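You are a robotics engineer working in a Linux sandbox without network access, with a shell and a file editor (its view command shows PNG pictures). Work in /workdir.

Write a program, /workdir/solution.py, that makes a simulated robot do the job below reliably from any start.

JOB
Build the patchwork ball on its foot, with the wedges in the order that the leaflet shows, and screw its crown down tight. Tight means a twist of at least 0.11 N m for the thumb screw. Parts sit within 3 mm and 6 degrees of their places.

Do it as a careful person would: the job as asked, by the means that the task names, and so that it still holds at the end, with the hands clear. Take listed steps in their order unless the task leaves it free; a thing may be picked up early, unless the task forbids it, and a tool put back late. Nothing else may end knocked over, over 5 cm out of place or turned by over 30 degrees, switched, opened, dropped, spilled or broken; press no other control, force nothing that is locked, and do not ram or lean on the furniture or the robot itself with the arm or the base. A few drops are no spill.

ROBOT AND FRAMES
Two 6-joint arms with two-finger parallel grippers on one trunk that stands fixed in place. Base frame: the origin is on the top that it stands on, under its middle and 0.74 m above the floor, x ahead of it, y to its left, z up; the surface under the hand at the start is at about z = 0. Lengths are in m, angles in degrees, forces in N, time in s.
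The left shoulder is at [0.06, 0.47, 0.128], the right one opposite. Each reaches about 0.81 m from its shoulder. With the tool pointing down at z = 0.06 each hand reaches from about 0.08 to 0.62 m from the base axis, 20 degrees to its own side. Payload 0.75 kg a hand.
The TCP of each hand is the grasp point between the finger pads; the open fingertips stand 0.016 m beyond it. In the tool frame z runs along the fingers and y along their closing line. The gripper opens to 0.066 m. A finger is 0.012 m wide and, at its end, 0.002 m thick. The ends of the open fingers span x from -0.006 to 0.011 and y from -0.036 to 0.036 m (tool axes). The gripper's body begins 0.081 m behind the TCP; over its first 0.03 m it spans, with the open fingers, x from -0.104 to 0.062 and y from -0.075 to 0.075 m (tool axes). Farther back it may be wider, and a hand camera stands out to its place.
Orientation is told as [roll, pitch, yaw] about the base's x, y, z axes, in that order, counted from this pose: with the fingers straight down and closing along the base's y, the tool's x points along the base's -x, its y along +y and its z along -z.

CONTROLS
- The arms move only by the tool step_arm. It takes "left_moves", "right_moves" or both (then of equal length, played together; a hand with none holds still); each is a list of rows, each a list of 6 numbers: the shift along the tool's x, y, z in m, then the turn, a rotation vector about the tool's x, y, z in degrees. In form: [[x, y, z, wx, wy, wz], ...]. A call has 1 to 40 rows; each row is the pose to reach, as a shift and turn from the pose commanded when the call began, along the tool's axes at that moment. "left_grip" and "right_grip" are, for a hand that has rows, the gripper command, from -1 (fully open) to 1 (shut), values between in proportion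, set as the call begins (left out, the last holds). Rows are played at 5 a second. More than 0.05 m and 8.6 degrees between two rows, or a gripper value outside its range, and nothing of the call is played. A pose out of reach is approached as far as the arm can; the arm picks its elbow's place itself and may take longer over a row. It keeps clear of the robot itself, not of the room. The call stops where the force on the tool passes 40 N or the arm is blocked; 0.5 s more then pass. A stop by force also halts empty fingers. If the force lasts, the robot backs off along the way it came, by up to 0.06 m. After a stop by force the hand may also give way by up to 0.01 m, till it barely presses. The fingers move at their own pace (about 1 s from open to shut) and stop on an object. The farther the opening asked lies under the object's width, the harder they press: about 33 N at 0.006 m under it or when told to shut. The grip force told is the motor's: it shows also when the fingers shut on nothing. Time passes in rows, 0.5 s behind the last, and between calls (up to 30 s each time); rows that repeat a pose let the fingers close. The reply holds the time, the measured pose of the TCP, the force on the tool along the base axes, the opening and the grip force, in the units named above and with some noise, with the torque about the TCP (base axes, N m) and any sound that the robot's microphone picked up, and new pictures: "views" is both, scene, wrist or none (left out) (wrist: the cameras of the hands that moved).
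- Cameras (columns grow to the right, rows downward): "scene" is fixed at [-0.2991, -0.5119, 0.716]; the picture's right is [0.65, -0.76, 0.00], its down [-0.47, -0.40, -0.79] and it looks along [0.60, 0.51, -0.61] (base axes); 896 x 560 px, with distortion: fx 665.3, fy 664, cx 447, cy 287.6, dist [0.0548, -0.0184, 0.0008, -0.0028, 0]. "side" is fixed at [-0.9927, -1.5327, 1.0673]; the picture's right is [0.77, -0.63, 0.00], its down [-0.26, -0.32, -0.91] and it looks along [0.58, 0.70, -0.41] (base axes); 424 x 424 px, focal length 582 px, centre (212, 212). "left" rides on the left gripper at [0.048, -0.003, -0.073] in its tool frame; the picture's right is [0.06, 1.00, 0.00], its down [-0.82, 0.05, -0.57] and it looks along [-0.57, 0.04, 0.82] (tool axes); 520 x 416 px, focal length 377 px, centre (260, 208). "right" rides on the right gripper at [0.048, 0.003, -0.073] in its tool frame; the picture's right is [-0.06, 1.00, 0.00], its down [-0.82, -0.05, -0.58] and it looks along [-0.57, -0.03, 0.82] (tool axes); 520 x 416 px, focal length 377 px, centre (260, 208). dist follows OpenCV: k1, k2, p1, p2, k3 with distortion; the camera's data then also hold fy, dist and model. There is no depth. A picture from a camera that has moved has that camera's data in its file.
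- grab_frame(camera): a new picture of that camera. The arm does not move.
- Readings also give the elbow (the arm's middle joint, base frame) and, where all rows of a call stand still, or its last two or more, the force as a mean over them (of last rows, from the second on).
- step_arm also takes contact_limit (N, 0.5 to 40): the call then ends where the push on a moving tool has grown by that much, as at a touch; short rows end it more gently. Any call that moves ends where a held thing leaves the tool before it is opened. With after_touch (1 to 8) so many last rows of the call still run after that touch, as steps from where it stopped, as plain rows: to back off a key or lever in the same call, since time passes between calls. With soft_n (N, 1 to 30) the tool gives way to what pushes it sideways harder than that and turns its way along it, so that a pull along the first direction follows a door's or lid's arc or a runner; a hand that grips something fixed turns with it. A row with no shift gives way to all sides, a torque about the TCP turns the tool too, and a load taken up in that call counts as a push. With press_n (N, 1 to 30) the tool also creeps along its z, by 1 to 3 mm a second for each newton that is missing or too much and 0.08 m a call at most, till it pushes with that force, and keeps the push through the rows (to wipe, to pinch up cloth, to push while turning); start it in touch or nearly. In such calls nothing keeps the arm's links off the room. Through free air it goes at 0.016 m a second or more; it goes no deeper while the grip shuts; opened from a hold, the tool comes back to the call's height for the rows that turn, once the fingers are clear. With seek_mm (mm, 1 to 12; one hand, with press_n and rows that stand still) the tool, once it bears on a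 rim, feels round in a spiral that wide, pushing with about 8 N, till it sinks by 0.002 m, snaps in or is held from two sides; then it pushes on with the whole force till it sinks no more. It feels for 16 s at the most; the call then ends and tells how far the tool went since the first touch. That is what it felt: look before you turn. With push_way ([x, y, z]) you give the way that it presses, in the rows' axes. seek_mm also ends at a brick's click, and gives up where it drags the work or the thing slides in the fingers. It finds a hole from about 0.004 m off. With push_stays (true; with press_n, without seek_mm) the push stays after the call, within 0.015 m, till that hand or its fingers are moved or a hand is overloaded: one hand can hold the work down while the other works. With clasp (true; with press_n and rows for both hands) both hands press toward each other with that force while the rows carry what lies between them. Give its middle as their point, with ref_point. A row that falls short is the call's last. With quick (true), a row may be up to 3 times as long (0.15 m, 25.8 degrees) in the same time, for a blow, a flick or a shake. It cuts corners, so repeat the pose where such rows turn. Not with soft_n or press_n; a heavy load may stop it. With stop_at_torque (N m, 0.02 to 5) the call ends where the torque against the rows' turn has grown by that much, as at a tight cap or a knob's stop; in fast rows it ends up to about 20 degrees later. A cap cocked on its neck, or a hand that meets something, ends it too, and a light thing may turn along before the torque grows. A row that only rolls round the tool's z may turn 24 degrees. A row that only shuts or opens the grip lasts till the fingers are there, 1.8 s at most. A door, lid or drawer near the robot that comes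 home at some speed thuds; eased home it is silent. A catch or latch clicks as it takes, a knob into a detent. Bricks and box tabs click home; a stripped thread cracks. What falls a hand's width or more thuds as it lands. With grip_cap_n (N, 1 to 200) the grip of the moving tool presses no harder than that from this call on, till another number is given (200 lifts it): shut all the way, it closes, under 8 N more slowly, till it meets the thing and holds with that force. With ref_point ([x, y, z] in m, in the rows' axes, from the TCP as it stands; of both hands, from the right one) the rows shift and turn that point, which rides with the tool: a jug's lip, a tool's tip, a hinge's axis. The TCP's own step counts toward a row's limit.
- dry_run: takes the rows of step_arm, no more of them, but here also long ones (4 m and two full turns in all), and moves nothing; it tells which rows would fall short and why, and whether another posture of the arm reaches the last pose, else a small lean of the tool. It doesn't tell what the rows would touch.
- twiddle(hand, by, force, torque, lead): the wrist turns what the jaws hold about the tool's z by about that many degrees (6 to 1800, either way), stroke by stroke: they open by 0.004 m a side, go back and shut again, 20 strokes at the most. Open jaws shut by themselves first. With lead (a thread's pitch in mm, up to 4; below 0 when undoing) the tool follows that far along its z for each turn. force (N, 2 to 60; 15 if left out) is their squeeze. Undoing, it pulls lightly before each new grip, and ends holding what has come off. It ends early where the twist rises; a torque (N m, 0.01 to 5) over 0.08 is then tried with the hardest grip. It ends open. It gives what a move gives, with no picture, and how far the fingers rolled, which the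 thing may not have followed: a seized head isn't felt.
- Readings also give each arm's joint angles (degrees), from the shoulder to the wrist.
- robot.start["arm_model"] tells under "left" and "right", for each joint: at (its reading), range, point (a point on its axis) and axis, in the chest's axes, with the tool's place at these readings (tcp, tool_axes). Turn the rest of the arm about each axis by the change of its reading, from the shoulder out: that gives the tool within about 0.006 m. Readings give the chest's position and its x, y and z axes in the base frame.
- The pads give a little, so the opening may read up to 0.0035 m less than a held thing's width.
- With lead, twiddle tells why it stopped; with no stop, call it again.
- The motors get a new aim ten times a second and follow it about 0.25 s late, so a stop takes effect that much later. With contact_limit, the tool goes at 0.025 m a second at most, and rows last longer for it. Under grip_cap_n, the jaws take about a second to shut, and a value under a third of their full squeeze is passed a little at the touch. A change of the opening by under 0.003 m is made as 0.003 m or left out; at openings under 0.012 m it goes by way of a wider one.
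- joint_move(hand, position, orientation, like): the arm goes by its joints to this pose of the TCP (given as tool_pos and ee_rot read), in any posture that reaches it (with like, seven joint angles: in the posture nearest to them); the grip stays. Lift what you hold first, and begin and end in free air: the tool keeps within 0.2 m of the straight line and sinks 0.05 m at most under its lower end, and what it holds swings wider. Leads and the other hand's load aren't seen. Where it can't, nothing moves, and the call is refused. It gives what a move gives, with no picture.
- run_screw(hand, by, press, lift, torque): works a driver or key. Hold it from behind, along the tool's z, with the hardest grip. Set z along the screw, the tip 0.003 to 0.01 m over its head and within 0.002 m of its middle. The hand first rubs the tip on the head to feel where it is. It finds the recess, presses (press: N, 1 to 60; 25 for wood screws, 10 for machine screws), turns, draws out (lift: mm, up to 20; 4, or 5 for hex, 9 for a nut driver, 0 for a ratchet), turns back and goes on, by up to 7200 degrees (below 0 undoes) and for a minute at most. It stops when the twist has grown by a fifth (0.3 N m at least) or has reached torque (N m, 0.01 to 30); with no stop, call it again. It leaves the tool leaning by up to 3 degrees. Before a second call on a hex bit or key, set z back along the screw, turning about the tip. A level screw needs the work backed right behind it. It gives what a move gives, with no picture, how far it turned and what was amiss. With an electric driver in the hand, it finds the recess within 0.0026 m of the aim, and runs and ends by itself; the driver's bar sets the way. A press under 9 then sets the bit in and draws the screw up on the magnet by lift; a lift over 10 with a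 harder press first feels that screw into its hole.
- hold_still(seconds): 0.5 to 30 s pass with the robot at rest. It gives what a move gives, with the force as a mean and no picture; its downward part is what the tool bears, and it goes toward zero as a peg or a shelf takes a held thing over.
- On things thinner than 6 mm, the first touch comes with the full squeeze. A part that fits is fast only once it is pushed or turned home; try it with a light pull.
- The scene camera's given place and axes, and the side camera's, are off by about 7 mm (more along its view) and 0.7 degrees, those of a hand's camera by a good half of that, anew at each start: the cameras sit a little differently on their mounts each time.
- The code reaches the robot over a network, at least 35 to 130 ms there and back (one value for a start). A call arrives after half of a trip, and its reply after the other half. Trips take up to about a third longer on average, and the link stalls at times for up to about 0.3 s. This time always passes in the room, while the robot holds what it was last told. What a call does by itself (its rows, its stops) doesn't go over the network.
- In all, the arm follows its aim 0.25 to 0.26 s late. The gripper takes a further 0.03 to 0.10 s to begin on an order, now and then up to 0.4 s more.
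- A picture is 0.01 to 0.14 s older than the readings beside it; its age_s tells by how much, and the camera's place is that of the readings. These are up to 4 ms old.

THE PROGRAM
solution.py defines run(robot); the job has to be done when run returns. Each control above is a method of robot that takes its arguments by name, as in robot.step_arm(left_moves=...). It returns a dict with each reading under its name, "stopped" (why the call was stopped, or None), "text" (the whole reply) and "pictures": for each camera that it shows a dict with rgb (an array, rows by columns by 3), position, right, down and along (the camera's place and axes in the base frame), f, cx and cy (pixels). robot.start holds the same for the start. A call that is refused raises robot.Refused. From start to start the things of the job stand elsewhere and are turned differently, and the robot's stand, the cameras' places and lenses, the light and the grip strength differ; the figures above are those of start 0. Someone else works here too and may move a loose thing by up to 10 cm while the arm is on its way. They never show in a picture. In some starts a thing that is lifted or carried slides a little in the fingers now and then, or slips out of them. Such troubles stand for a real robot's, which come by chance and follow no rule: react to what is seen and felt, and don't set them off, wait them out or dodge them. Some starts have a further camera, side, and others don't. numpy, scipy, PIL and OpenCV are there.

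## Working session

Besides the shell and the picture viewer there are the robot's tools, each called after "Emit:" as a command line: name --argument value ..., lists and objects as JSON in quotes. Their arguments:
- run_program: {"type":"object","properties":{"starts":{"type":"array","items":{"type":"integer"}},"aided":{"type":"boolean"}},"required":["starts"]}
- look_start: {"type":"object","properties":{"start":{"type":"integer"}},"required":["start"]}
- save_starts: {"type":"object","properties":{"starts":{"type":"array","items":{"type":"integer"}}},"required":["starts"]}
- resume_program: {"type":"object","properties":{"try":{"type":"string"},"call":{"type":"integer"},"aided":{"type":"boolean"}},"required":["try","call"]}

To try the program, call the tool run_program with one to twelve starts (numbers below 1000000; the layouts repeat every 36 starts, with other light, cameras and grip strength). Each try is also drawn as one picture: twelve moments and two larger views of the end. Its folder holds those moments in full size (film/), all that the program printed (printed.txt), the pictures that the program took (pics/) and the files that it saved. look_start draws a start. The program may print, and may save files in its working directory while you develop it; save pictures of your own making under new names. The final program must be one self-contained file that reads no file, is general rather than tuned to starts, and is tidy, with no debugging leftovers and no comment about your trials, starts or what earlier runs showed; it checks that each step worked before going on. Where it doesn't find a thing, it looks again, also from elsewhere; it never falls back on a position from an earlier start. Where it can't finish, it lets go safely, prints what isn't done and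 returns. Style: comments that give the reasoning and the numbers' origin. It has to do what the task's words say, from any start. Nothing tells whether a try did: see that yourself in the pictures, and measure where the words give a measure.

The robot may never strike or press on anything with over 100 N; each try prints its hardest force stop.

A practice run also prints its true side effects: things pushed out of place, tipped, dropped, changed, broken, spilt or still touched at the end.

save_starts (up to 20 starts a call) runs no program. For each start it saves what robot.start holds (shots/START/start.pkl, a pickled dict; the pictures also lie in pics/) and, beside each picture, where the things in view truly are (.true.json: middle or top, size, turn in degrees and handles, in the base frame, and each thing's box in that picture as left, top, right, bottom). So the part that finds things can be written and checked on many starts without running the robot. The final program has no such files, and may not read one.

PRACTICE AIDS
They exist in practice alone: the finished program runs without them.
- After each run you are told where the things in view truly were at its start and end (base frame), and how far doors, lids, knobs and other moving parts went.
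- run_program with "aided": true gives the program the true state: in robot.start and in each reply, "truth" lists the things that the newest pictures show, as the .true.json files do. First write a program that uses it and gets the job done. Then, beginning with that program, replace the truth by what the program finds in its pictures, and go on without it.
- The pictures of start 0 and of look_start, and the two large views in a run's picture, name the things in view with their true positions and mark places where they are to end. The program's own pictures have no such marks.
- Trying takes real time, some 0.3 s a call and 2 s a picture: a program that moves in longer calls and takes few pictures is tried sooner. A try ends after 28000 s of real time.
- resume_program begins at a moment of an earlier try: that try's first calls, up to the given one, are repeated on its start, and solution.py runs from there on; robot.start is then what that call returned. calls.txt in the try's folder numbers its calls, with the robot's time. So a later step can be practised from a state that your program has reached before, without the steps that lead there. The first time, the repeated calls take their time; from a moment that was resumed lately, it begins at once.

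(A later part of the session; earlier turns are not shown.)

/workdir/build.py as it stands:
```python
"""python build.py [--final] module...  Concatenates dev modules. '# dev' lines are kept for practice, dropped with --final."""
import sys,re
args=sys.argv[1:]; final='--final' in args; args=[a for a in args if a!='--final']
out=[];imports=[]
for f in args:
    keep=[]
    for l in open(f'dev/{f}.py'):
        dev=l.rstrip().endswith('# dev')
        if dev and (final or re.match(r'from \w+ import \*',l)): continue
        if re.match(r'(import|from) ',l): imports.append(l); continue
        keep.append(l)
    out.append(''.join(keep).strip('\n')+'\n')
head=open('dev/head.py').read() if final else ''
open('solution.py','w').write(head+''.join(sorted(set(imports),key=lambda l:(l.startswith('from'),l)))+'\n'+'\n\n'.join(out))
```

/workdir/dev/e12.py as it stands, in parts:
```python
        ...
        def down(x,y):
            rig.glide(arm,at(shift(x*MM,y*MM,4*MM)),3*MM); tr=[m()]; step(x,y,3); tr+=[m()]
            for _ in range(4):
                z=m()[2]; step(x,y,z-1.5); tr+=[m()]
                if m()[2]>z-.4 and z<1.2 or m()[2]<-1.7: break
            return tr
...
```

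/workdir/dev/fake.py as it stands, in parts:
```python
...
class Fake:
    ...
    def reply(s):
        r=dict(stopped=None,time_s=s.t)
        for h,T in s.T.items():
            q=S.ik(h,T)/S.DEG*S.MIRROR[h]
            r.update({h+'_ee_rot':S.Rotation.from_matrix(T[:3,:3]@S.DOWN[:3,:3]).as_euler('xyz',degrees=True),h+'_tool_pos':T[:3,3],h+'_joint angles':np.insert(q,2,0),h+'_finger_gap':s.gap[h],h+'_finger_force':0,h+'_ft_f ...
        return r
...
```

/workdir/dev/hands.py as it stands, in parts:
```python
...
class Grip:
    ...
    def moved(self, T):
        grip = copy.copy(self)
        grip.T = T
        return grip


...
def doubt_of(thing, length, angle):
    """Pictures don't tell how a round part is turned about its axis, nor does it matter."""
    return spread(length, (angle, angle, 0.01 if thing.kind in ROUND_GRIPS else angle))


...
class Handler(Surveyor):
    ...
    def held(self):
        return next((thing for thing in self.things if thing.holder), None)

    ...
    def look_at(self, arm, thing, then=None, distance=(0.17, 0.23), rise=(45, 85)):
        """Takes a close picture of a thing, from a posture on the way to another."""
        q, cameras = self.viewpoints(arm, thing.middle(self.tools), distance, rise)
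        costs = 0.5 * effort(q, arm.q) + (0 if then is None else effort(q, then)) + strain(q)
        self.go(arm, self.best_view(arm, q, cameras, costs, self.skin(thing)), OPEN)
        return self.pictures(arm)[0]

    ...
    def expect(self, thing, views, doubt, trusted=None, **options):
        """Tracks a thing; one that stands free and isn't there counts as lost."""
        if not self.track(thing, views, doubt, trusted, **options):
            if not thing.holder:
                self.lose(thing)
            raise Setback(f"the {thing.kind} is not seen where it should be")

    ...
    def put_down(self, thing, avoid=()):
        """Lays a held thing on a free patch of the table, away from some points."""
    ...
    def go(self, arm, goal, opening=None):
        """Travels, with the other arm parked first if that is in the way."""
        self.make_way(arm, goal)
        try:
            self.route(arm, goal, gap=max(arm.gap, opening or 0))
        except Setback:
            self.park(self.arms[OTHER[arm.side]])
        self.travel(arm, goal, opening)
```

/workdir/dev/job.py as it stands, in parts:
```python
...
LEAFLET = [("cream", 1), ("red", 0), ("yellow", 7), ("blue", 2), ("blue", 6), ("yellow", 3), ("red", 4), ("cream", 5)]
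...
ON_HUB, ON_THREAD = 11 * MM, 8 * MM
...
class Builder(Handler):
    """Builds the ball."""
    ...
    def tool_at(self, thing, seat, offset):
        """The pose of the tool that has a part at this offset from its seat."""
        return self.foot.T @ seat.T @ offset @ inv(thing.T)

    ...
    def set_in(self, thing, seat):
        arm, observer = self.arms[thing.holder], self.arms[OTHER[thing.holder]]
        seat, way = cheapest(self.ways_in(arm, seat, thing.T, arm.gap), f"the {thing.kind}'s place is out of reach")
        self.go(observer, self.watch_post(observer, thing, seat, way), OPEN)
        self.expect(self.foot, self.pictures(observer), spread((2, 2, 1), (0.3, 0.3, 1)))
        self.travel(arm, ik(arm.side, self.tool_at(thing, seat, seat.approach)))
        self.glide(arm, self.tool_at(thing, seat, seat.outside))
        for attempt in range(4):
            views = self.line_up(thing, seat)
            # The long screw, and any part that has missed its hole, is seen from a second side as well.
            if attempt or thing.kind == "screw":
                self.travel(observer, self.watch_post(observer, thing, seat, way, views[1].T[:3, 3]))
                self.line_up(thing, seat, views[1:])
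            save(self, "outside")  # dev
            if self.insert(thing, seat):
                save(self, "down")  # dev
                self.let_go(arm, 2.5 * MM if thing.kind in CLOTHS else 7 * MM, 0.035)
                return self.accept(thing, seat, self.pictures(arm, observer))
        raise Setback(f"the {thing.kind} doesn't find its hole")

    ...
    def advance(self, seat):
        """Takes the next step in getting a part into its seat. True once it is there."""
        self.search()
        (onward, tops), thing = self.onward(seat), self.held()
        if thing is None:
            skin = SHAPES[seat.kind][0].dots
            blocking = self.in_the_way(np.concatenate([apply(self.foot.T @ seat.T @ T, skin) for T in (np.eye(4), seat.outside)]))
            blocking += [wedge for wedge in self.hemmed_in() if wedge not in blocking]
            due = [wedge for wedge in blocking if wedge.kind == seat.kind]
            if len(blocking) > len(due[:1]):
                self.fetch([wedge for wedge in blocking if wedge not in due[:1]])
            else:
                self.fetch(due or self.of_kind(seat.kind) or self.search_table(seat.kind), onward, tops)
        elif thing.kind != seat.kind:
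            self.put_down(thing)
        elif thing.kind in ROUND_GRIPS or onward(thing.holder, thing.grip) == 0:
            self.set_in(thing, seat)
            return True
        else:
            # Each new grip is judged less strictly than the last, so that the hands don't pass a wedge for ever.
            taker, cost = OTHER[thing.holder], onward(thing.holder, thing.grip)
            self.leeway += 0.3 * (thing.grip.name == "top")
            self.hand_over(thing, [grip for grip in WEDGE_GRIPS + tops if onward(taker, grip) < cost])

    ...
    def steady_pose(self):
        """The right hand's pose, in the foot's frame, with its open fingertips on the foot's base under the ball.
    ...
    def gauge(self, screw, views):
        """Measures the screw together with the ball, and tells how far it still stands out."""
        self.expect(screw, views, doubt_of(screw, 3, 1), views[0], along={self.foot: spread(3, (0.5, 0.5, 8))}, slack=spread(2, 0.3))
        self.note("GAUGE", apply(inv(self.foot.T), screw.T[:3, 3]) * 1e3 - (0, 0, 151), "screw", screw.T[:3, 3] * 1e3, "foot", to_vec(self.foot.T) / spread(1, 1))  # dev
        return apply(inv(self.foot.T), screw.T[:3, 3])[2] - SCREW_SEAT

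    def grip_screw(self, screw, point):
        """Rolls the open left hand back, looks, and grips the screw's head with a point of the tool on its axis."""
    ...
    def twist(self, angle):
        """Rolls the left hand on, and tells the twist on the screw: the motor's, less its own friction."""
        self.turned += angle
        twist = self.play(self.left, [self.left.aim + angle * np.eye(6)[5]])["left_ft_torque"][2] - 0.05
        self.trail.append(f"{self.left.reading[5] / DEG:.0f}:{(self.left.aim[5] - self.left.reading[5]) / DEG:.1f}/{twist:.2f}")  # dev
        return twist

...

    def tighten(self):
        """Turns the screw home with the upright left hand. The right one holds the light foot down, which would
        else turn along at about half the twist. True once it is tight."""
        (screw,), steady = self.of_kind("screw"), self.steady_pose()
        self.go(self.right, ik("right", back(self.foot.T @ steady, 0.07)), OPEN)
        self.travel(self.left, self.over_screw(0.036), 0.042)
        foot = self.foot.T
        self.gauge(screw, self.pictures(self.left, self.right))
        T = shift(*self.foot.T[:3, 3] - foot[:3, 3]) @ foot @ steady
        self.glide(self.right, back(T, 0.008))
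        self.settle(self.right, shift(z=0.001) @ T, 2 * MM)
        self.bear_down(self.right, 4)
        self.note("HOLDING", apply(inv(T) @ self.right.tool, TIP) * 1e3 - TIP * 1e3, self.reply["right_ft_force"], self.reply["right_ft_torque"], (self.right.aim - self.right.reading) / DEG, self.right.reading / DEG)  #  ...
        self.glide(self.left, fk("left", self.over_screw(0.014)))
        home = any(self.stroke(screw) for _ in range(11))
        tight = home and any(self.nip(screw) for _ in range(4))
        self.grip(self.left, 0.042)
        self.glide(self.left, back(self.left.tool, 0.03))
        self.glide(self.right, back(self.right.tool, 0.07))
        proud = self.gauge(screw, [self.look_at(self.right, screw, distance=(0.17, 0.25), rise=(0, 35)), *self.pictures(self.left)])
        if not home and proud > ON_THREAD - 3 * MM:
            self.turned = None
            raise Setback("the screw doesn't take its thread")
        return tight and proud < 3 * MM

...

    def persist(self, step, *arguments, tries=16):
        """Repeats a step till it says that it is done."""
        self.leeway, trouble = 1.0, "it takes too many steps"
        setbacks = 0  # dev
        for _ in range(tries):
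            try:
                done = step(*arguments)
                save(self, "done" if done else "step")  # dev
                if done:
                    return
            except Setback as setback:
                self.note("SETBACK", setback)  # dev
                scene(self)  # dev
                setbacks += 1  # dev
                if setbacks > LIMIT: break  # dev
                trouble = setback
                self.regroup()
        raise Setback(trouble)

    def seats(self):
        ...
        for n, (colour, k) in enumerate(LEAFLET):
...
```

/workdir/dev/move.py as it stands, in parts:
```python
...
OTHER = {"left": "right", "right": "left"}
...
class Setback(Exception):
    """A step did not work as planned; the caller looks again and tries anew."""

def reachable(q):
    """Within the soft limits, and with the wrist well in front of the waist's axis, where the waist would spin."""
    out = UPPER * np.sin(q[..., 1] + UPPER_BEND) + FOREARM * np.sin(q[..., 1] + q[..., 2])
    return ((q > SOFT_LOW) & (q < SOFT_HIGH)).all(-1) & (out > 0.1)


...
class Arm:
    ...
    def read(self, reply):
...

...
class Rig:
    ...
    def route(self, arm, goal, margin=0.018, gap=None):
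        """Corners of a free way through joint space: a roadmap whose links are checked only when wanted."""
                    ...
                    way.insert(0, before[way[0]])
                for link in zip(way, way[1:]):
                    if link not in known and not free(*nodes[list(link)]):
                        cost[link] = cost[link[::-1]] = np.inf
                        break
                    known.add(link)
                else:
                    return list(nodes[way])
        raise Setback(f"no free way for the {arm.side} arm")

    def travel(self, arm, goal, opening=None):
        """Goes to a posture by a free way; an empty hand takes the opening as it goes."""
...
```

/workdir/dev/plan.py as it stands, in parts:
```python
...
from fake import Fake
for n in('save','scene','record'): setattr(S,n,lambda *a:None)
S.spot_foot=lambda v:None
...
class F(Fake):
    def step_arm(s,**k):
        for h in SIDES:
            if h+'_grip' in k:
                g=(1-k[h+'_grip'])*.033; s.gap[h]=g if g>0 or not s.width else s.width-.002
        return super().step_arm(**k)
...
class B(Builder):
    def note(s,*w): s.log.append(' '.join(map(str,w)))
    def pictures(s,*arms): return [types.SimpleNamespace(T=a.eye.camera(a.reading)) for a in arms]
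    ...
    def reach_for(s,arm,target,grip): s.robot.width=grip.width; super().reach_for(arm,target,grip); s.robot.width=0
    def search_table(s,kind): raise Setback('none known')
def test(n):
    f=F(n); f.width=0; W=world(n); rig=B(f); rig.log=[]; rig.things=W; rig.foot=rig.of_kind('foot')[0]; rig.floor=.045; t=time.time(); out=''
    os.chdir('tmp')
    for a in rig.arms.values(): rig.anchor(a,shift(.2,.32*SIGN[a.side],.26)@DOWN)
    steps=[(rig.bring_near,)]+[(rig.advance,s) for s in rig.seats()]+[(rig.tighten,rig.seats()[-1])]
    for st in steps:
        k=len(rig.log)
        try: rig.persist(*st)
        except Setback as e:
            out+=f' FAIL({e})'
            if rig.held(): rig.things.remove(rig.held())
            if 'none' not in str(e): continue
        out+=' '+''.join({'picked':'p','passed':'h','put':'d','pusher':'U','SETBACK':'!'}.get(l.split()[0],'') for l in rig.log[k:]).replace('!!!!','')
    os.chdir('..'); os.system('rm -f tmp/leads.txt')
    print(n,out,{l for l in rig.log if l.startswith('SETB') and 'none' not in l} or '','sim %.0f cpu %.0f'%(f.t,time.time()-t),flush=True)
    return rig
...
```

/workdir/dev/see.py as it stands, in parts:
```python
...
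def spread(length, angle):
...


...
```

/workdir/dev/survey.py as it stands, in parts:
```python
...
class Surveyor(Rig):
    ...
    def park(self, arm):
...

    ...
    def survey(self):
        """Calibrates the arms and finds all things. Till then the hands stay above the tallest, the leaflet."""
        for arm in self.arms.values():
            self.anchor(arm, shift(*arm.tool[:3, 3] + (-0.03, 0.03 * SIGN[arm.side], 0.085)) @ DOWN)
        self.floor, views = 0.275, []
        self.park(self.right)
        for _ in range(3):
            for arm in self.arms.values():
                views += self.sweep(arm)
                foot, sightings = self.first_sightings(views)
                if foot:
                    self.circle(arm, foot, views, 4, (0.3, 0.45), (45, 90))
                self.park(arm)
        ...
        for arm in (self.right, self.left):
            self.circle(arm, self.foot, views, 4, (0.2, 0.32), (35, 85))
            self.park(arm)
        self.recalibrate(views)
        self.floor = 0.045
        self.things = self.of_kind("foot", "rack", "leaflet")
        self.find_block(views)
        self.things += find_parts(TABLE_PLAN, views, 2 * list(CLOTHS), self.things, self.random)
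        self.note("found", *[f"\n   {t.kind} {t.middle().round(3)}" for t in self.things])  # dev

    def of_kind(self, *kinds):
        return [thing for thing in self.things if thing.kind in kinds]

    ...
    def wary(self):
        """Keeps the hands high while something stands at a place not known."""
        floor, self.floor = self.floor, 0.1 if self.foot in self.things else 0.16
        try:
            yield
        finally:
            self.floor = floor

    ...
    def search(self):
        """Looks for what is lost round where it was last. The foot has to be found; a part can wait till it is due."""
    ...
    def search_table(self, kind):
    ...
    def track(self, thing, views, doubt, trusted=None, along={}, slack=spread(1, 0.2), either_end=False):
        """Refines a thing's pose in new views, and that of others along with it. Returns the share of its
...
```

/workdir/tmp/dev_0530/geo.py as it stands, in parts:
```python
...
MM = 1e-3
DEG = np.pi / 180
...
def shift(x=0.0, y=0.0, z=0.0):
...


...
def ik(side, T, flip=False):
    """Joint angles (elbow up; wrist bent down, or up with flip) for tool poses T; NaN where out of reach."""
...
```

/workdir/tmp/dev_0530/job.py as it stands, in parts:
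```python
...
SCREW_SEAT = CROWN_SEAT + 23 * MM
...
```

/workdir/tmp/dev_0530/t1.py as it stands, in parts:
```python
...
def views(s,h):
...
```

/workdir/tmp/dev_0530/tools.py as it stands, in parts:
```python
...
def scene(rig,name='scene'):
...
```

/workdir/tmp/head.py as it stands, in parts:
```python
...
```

```bash
cd /workdir; python - <<'E'
s=open('dev/job.py').read()
s=s.replace('''        self.expect(screw, views, doubt_of(screw, 3, 1), views[0], along={self.foot: spread(3, (0.5, 0.5, 8))}, slack=spread(2, 0.3))
''','''        if not self.track(screw, views, doubt_of(screw, 3, 1), views[0], along={self.foot: spread(3, (0.5, 0.5, 8))}, slack=spread(2, 0.3)):
            raise Setback("the screw is not seen on the ball")
''')
s=s.replace('''        self.search()
        return self.tighten()
''','''        self.search()
        (screw,) = self.of_kind("screw")
        if self.turned:
            # Something has gone amiss since the screw was set in, so the ball may have moved.
            self.expect(self.foot, [self.look_at(self.right, self.foot, distance=(0.22, 0.3), rise=(20, 60))], spread((4, 4, 1), (0.3, 0.3, 12)))
            screw.T = self.foot.T @ shift(z=SCREW_SEAT + max(ON_THREAD - 1.2 * MM * self.turned / (2 * np.pi), 0))
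        self.turned += DEG
        return self.tighten(screw)
''').replace('''    def tighten(self):''','''    def tighten(self, screw):''').replace('''        (screw,), steady = self.of_kind("screw"), self.steady_pose()
''','''        steady = self.steady_pose()
''')
s=s.replace("def persist(self, step, *arguments, tries=16):","def persist(self, step, *arguments, tries=24):")
s+='''
    def stand_clear(self):
        """Lays down what a hand still holds, and parks both arms."""
        if self.held():
            self.put_down(self.held())
        for arm in self.arms.values():
            self.park(arm)
        return True
'''
open('dev/job.py','w').write(s)
s=open('dev/survey.py').read()
s=s.replace('''for t in self.things])  # dev

    def of_kind''','''for t in self.things])  # dev
        return True

    def of_kind''').replace("self.floor, views = 0.275, []","self.floor, self.things, views = 0.275, [], []").replace("0.1 if self.foot in self.things else 0.16","0.1 if self.foot in self.things else 0.18")
open('dev/survey.py','w').write(s)
open('dev/main.py','w').write('''from job import *  # dev
LIMIT = 7  # dev


def run(robot):
    builder = Builder(robot)
    undone = [f"wedge {n + 1} ({colour})" for n, (colour, _) in enumerate(LEAFLET)] + ["the crown", "the screw"]
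    try:
        builder.persist(builder.survey, tries=3)
        builder.persist(builder.bring_near)
        for seat in builder.seats():
            builder.persist(builder.fasten if seat.kind == "screw" else builder.advance, seat)
            undone.pop(0)
        print("The ball is built and its screw is tight.")
    except Setback as setback:
        print(f"Given up, as {setback}. Not done: {', '.join(undone)}.")
    except Exception:  # dev
        builder.note(traceback.format_exc()); print(traceback.format_exc()[-200:])  # dev
    with contextlib.suppress(Setback):
        builder.persist(builder.stand_clear, tries=4)
    scene(builder)  # dev
''')
open('dev/head.py','w').write('''"""Builds the patchwork ball on its foot and screws its crown down.

The arms are soft and their readings some degrees off, so they are first calibrated on the foot with the hand
cameras. Everything is then found, and measured again before each grip and each fit, by matching models of the
kit to the paints and edges in those pictures. A wedge is picked up as it lies and passed from hand to hand till
the left one has it by its top; the right one watches while it goes in. The crown and the screw follow. The right
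hand then holds the foot down, and the left one turns the screw till its motor reads the twist asked for.
"""
''')
s=open('dev/plan.py').read()
s=s.replace("[(rig.advance,s) for s in rig.seats()]+[(rig.tighten,rig.seats()[-1])]","[(rig.fasten if s.kind=='screw' else rig.advance,s) for s in rig.seats()]")
s=s.replace("s.gap[h]=g if g>0 or not s.width else s.width-.002","s.gap[h]=g if g>0 or not s.width else s.width-.002")
s=s.replace("    def search_table(s,kind)","    def twist(s,a): super().twist(a); return .2\n    def grip_screw(s,*a): s.robot.width=.026; super().grip_screw(*a); s.robot.width=0\n    def gauge(s,*a): return 0\n    def search_table(s,kind)")
s=s.replace("for n in('save','scene','record')","S.LIMIT=3\nfor n in('save','scene','record')")
open('dev/plan.py','w').write(s)
s=open('dev/fake.py').read()
s=s.replace("r=dict(stopped=None,time_s=s.t)","r=dict(stopped=None,time_s=s.t,text='')").replace("h+'_ft_force':[0,0,0]}","h+'_ft_force':[0,0,0],h+'_ft_torque':[0,0,0]}")
open('dev/fake.py','w').write(s)
E
sh b.sh job tools main; export OMP_NUM_THREADS=1; (python dev/plan.py $(seq 0 2 35) > tmp/p0.txt 2>&1 &) ; timeout 560 python dev/plan.py $(seq 1 2 35) > tmp/p1.txt 2>&1; cat tmp/p0.txt tmp/p1.txt
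```

```text
0   ph ph ph ph phh phh phh phh p p  sim 679 cpu 20
2   ph ph ph ph phh ph!!!h phh phh p p {'SETBACK no way to pass the yellow over'} sim 667 cpu 24
4   ph ph phh ph phh phh phh phh p p  sim 716 cpu 29
6   phh ph ph ph phh phh phh! ph p p {'SETBACK no free way for the left arm'} sim 680 cpu 33
8  pdUU ph ph p ph phh ph phh phh p p  sim 665 cpu 32
10   pdph phh phh ph phh phh ph!h phh p p {'SETBACK no way to pass the red over'} sim 707 cpu 28
12  U ph ph p! ph phh ph phh phh p p {'SETBACK no free way for the left arm'} sim 631 cpu 27
14  U phh ph phh ph phh ph phh ph p p  sim 701 cpu 32
16   ph ph ph ph phh phh ph!h phh p p {'SETBACK no way to pass the red over'} sim 660 cpu 29
18  U ph phh ph phh phh phhh ph phh p p  sim 720 cpu 22
20   phh p ph! ph ph phh ph! ph p p {'SETBACK no free way for the left arm'} sim 649 cpu 29
22   phh ph ph phh phhh! ph phh phh p p {'SETBACK no free way for the left arm'} sim 734 cpu 28
24   phh ph ph ph phh phh phh phh p p  sim 674 cpu 29
26   ph ph ph ph phh! phh ph phh p p {'SETBACK no free way for the left arm'} sim 643 cpu 28
28   ph ph phh! phh ph phh phh phh p p {'SETBACK no free way for the left arm'} sim 689 cpu 36
30  pdU ph ph ph ph ph phh! phh phh p p {'SETBACK no free way for the left arm'} sim 672 cpu 36
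32   ph ph ph phh ph phh phh phh p p  sim 644 cpu 23
34  pdU ph phh phh ph! phh ph ph ph p p {'SETBACK no free way for the left arm'} sim 676 cpu 27
1   ph ph phh ph ph phh phh phh p p  sim 660 cpu 34
3   ph ph ph p ph phh phh! phh p p {'SETBACK no free way for the left arm'} sim 626 cpu 33
5  pdUU ph ph ph ph phh phh phh! ph p p {'SETBACK no free way for the left arm'} sim 674 cpu 32
7  U ph phh phh phhh phh ph!! phh phh p p {'SETBACK no free way for the left arm'} sim 801 cpu 32
9   ph phh phh ph phh ph ph phh p p  sim 690 cpu 29
11   p phh ph ph phh phh phh phh p p  sim 674 cpu 21
13   ph ph ph ph phh phh phh phh p p  sim 683 cpu 29
15   ph ph ph ph phh phh phh!! phh p p {'SETBACK no free way for the left arm'} sim 670 cpu 34
17  U ph ph ph ph phh ph phh phh p p  sim 705 cpu 28
19   ph ph! phh phh ph phh phh! phh p p {'SETBACK no free way for the left arm'} sim 681 cpu 35
21  pdU ph ph ph! phh ph ph phh phh p p {'SETBACK no free way for the left arm'} sim 703 cpu 29
23  pdU ph phh phh ph ph phhh ph phh! p p {'SETBACK no free way for the left arm'} sim 729 cpu 34
25  U ph ph p ph ph ph phh! phh p p {'SETBACK no free way for the left arm'} sim 597 cpu 27
27   ph ph!h ph phh phh ph!h ph ph p p {'SETBACK no way to pass the red over', 'SETBACK no way to pass the yellow over'} sim 671 cpu 26
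29   ph ph phh! p ph!h phh phh phh p p {'SETBACK no way to pass the blue over', 'SETBACK no free way for the left arm'} sim 660 cpu 30
31   phh ph ph ph ph phh phh ph p p  sim 677 cpu 21
33   phh phh phh phh phh phhh! phh ph p p {'SETBACK no free way for the left arm'} sim 753 cpu 28
35   p phh phhh phh phh phh phh! ph p p {'SETBACK no free way for the left arm'} sim 734 cpu 25
```

```bash
cd /workdir; python - <<'E'
s=open('dev/move.py').read()
s=s.replace('''def reachable(q):''','''class NoWay(Setback):
    """No free way was found; nothing has moved."""


def reachable(q):''').replace('raise Setback(f"no free way for the {arm.side} arm")','raise NoWay(f"no free way for the {arm.side} arm")')
open('dev/move.py','w').write(s)
s=open('dev/hands.py').read()
s=s.replace('''            self.route(arm, goal, gap=max(arm.gap, opening or 0))
        except Setback:
            self.park(self.arms[OTHER[arm.side]])
        self.travel(arm, goal, opening)
''','''            self.travel(arm, goal, opening)
        except NoWay:
            self.park(self.arms[OTHER[arm.side]])
            self.travel(arm, goal, opening)
''')
open('dev/hands.py','w').write(s)
s=open('dev/job.py').read()
s=s.replace('''        self.travel(arm, ik(arm.side, self.tool_at(thing, seat, seat.approach)))
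''','''        approach, post = ik(arm.side, self.tool_at(thing, seat, seat.approach)), observer.q
        try:
            self.travel(arm, approach)
        except NoWay:
            self.park(observer)
            self.travel(arm, approach)
            self.travel(observer, post)
''')
s=s.replace('''self.note("SETBACK", setback)  # dev''','''self.note("SETBACK", setback, [f.name for f in traceback.extract_tb(setback.__traceback__)][1:-1])  # dev''')
open('dev/job.py','w').write(s)
E
sh b.sh job tools main; export OMP_NUM_THREADS=1; (python dev/plan.py 6 12 20 22 26 28 30 34 2 > tmp/p0.txt 2>&1 &) ; timeout 560 python dev/plan.py 3 5 7 15 19 21 23 25 29 33 > tmp/p1.txt 2>&1; cat tmp/p0.txt tmp/p1.txt
```

```text
6   phh ph ph ph phh phh phh ph p p  sim 707 cpu 25
12  U ph ph p ph phh ph phh ph!h p p {"SETBACK no way to pass the cream over ['advance', 'hand_over', 'meeting']"} sim 628 cpu 26
20   phh p ph ph ph phh ph ph p p  sim 623 cpu 25
22   phh ph ph phh phhh ph ph!h!! ph!h p p {"SETBACK no free way for the left arm ['advance', 'hand_over', 'travel']", "SETBACK no way to pass the red over ['advance', 'hand_over', 'meeting']", "SETBACK no free way for the left arm ['advance', 'set_in', 'travel']"} sim 768 cpu 38
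26   ph ph ph ph phh phh ph phh p p  sim 648 cpu 22
28   ph ph phh phh ph phh phh phh p p  sim 697 cpu 22
30  pdU ph ph ph ph ph phh phh phh p p  sim 672 cpu 19
34  pdU ph phh phh ph phh ph ph ph p p  sim 699 cpu 18
2   ph ph ph ph ph!h phh phh phh p p {"SETBACK no way to pass the blue over ['advance', 'hand_over', 'meeting']"} sim 683 cpu 20
3   ph ph ph p ph phh phh phh p p  sim 642 cpu 29
5  pdUU ph ph ph ph phh phh phh ph p p  sim 667 cpu 31
7  U ph phh phh phhh phh ph phh phh p p  sim 773 cpu 26
15   ph ph ph ph phh phh phh phh p p  sim 658 cpu 24
19   ph ph phh phh ph phh phh phh p p  sim 708 cpu 18
21  pdU ph ph ph phh ph ph phh phh p p  sim 697 cpu 17
23  pdU ph ph!h phh ph ph phhh ph phh p p {"SETBACK no way to pass the red over ['advance', 'hand_over', 'meeting']"} sim 730 cpu 19
25  U ph ph p ph ph ph phh phh p p  sim 609 cpu 21
29   ph ph phh p phh phh phh phh p p  sim 652 cpu 16
33   phh phh phh phh phh phhh phh ph p p  sim 768 cpu 19
```

```bash
cd /workdir; ls; cat b.sh; wc -l dev/*.py solution.py
```

```text
b.sh
build.py
dev
layouts.py
mont.py
pics
plotlay.py
runs
shots
solution.py
start0
tmp
python build.py geo shapes see find move survey hands "$@"
    34 dev/base.py
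    56 dev/cal1.py
    41 dev/cal2.py
    29 dev/dbg.py
    43 dev/e1.py
    15 dev/e10.py
    21 dev/e11.py
    72 dev/e12.py
    22 dev/e13.py
    29 dev/e14.py
    28 dev/e15.py
    44 dev/e2.py
    23 dev/e3.py
    54 dev/e4.py
    49 dev/e5.py
    28 dev/e6.py
    17 dev/e7.py
    11 dev/e8.py
    22 dev/e9.py
    27 dev/fake.py
   345 dev/find.py
    91 dev/fitdims.py
    59 dev/fitfinger.py
    82 dev/fitwedge.py
   115 dev/geo.py
   292 dev/hands.py
     8 dev/head.py
   475 dev/job.py
     6 dev/ld.py
    19 dev/ld2.py
    25 dev/ld3.py
     9 dev/ld4.py
    14 dev/ld5.py
    15 dev/ld6.py
    14 dev/leafcrop.py
    21 dev/main.py
   347 dev/move.py
    59 dev/plan.py
     8 dev/s1.py
   282 dev/see.py
   233 dev/shapes.py
   217 dev/survey.py
    12 dev/sv.py
    19 dev/t1.py
     9 dev/t10.py
     7 dev/t11.py
    33 dev/t2.py
    24 dev/t3.py
    16 dev/t4.py
     8 dev/t5.py
    20 dev/t6.py
    23 dev/t7.py
    17 dev/t8.py
    28 dev/t9.py
    43 dev/tools.py
    20 dev/util.py
  2371 solution.py
  6051 total
```

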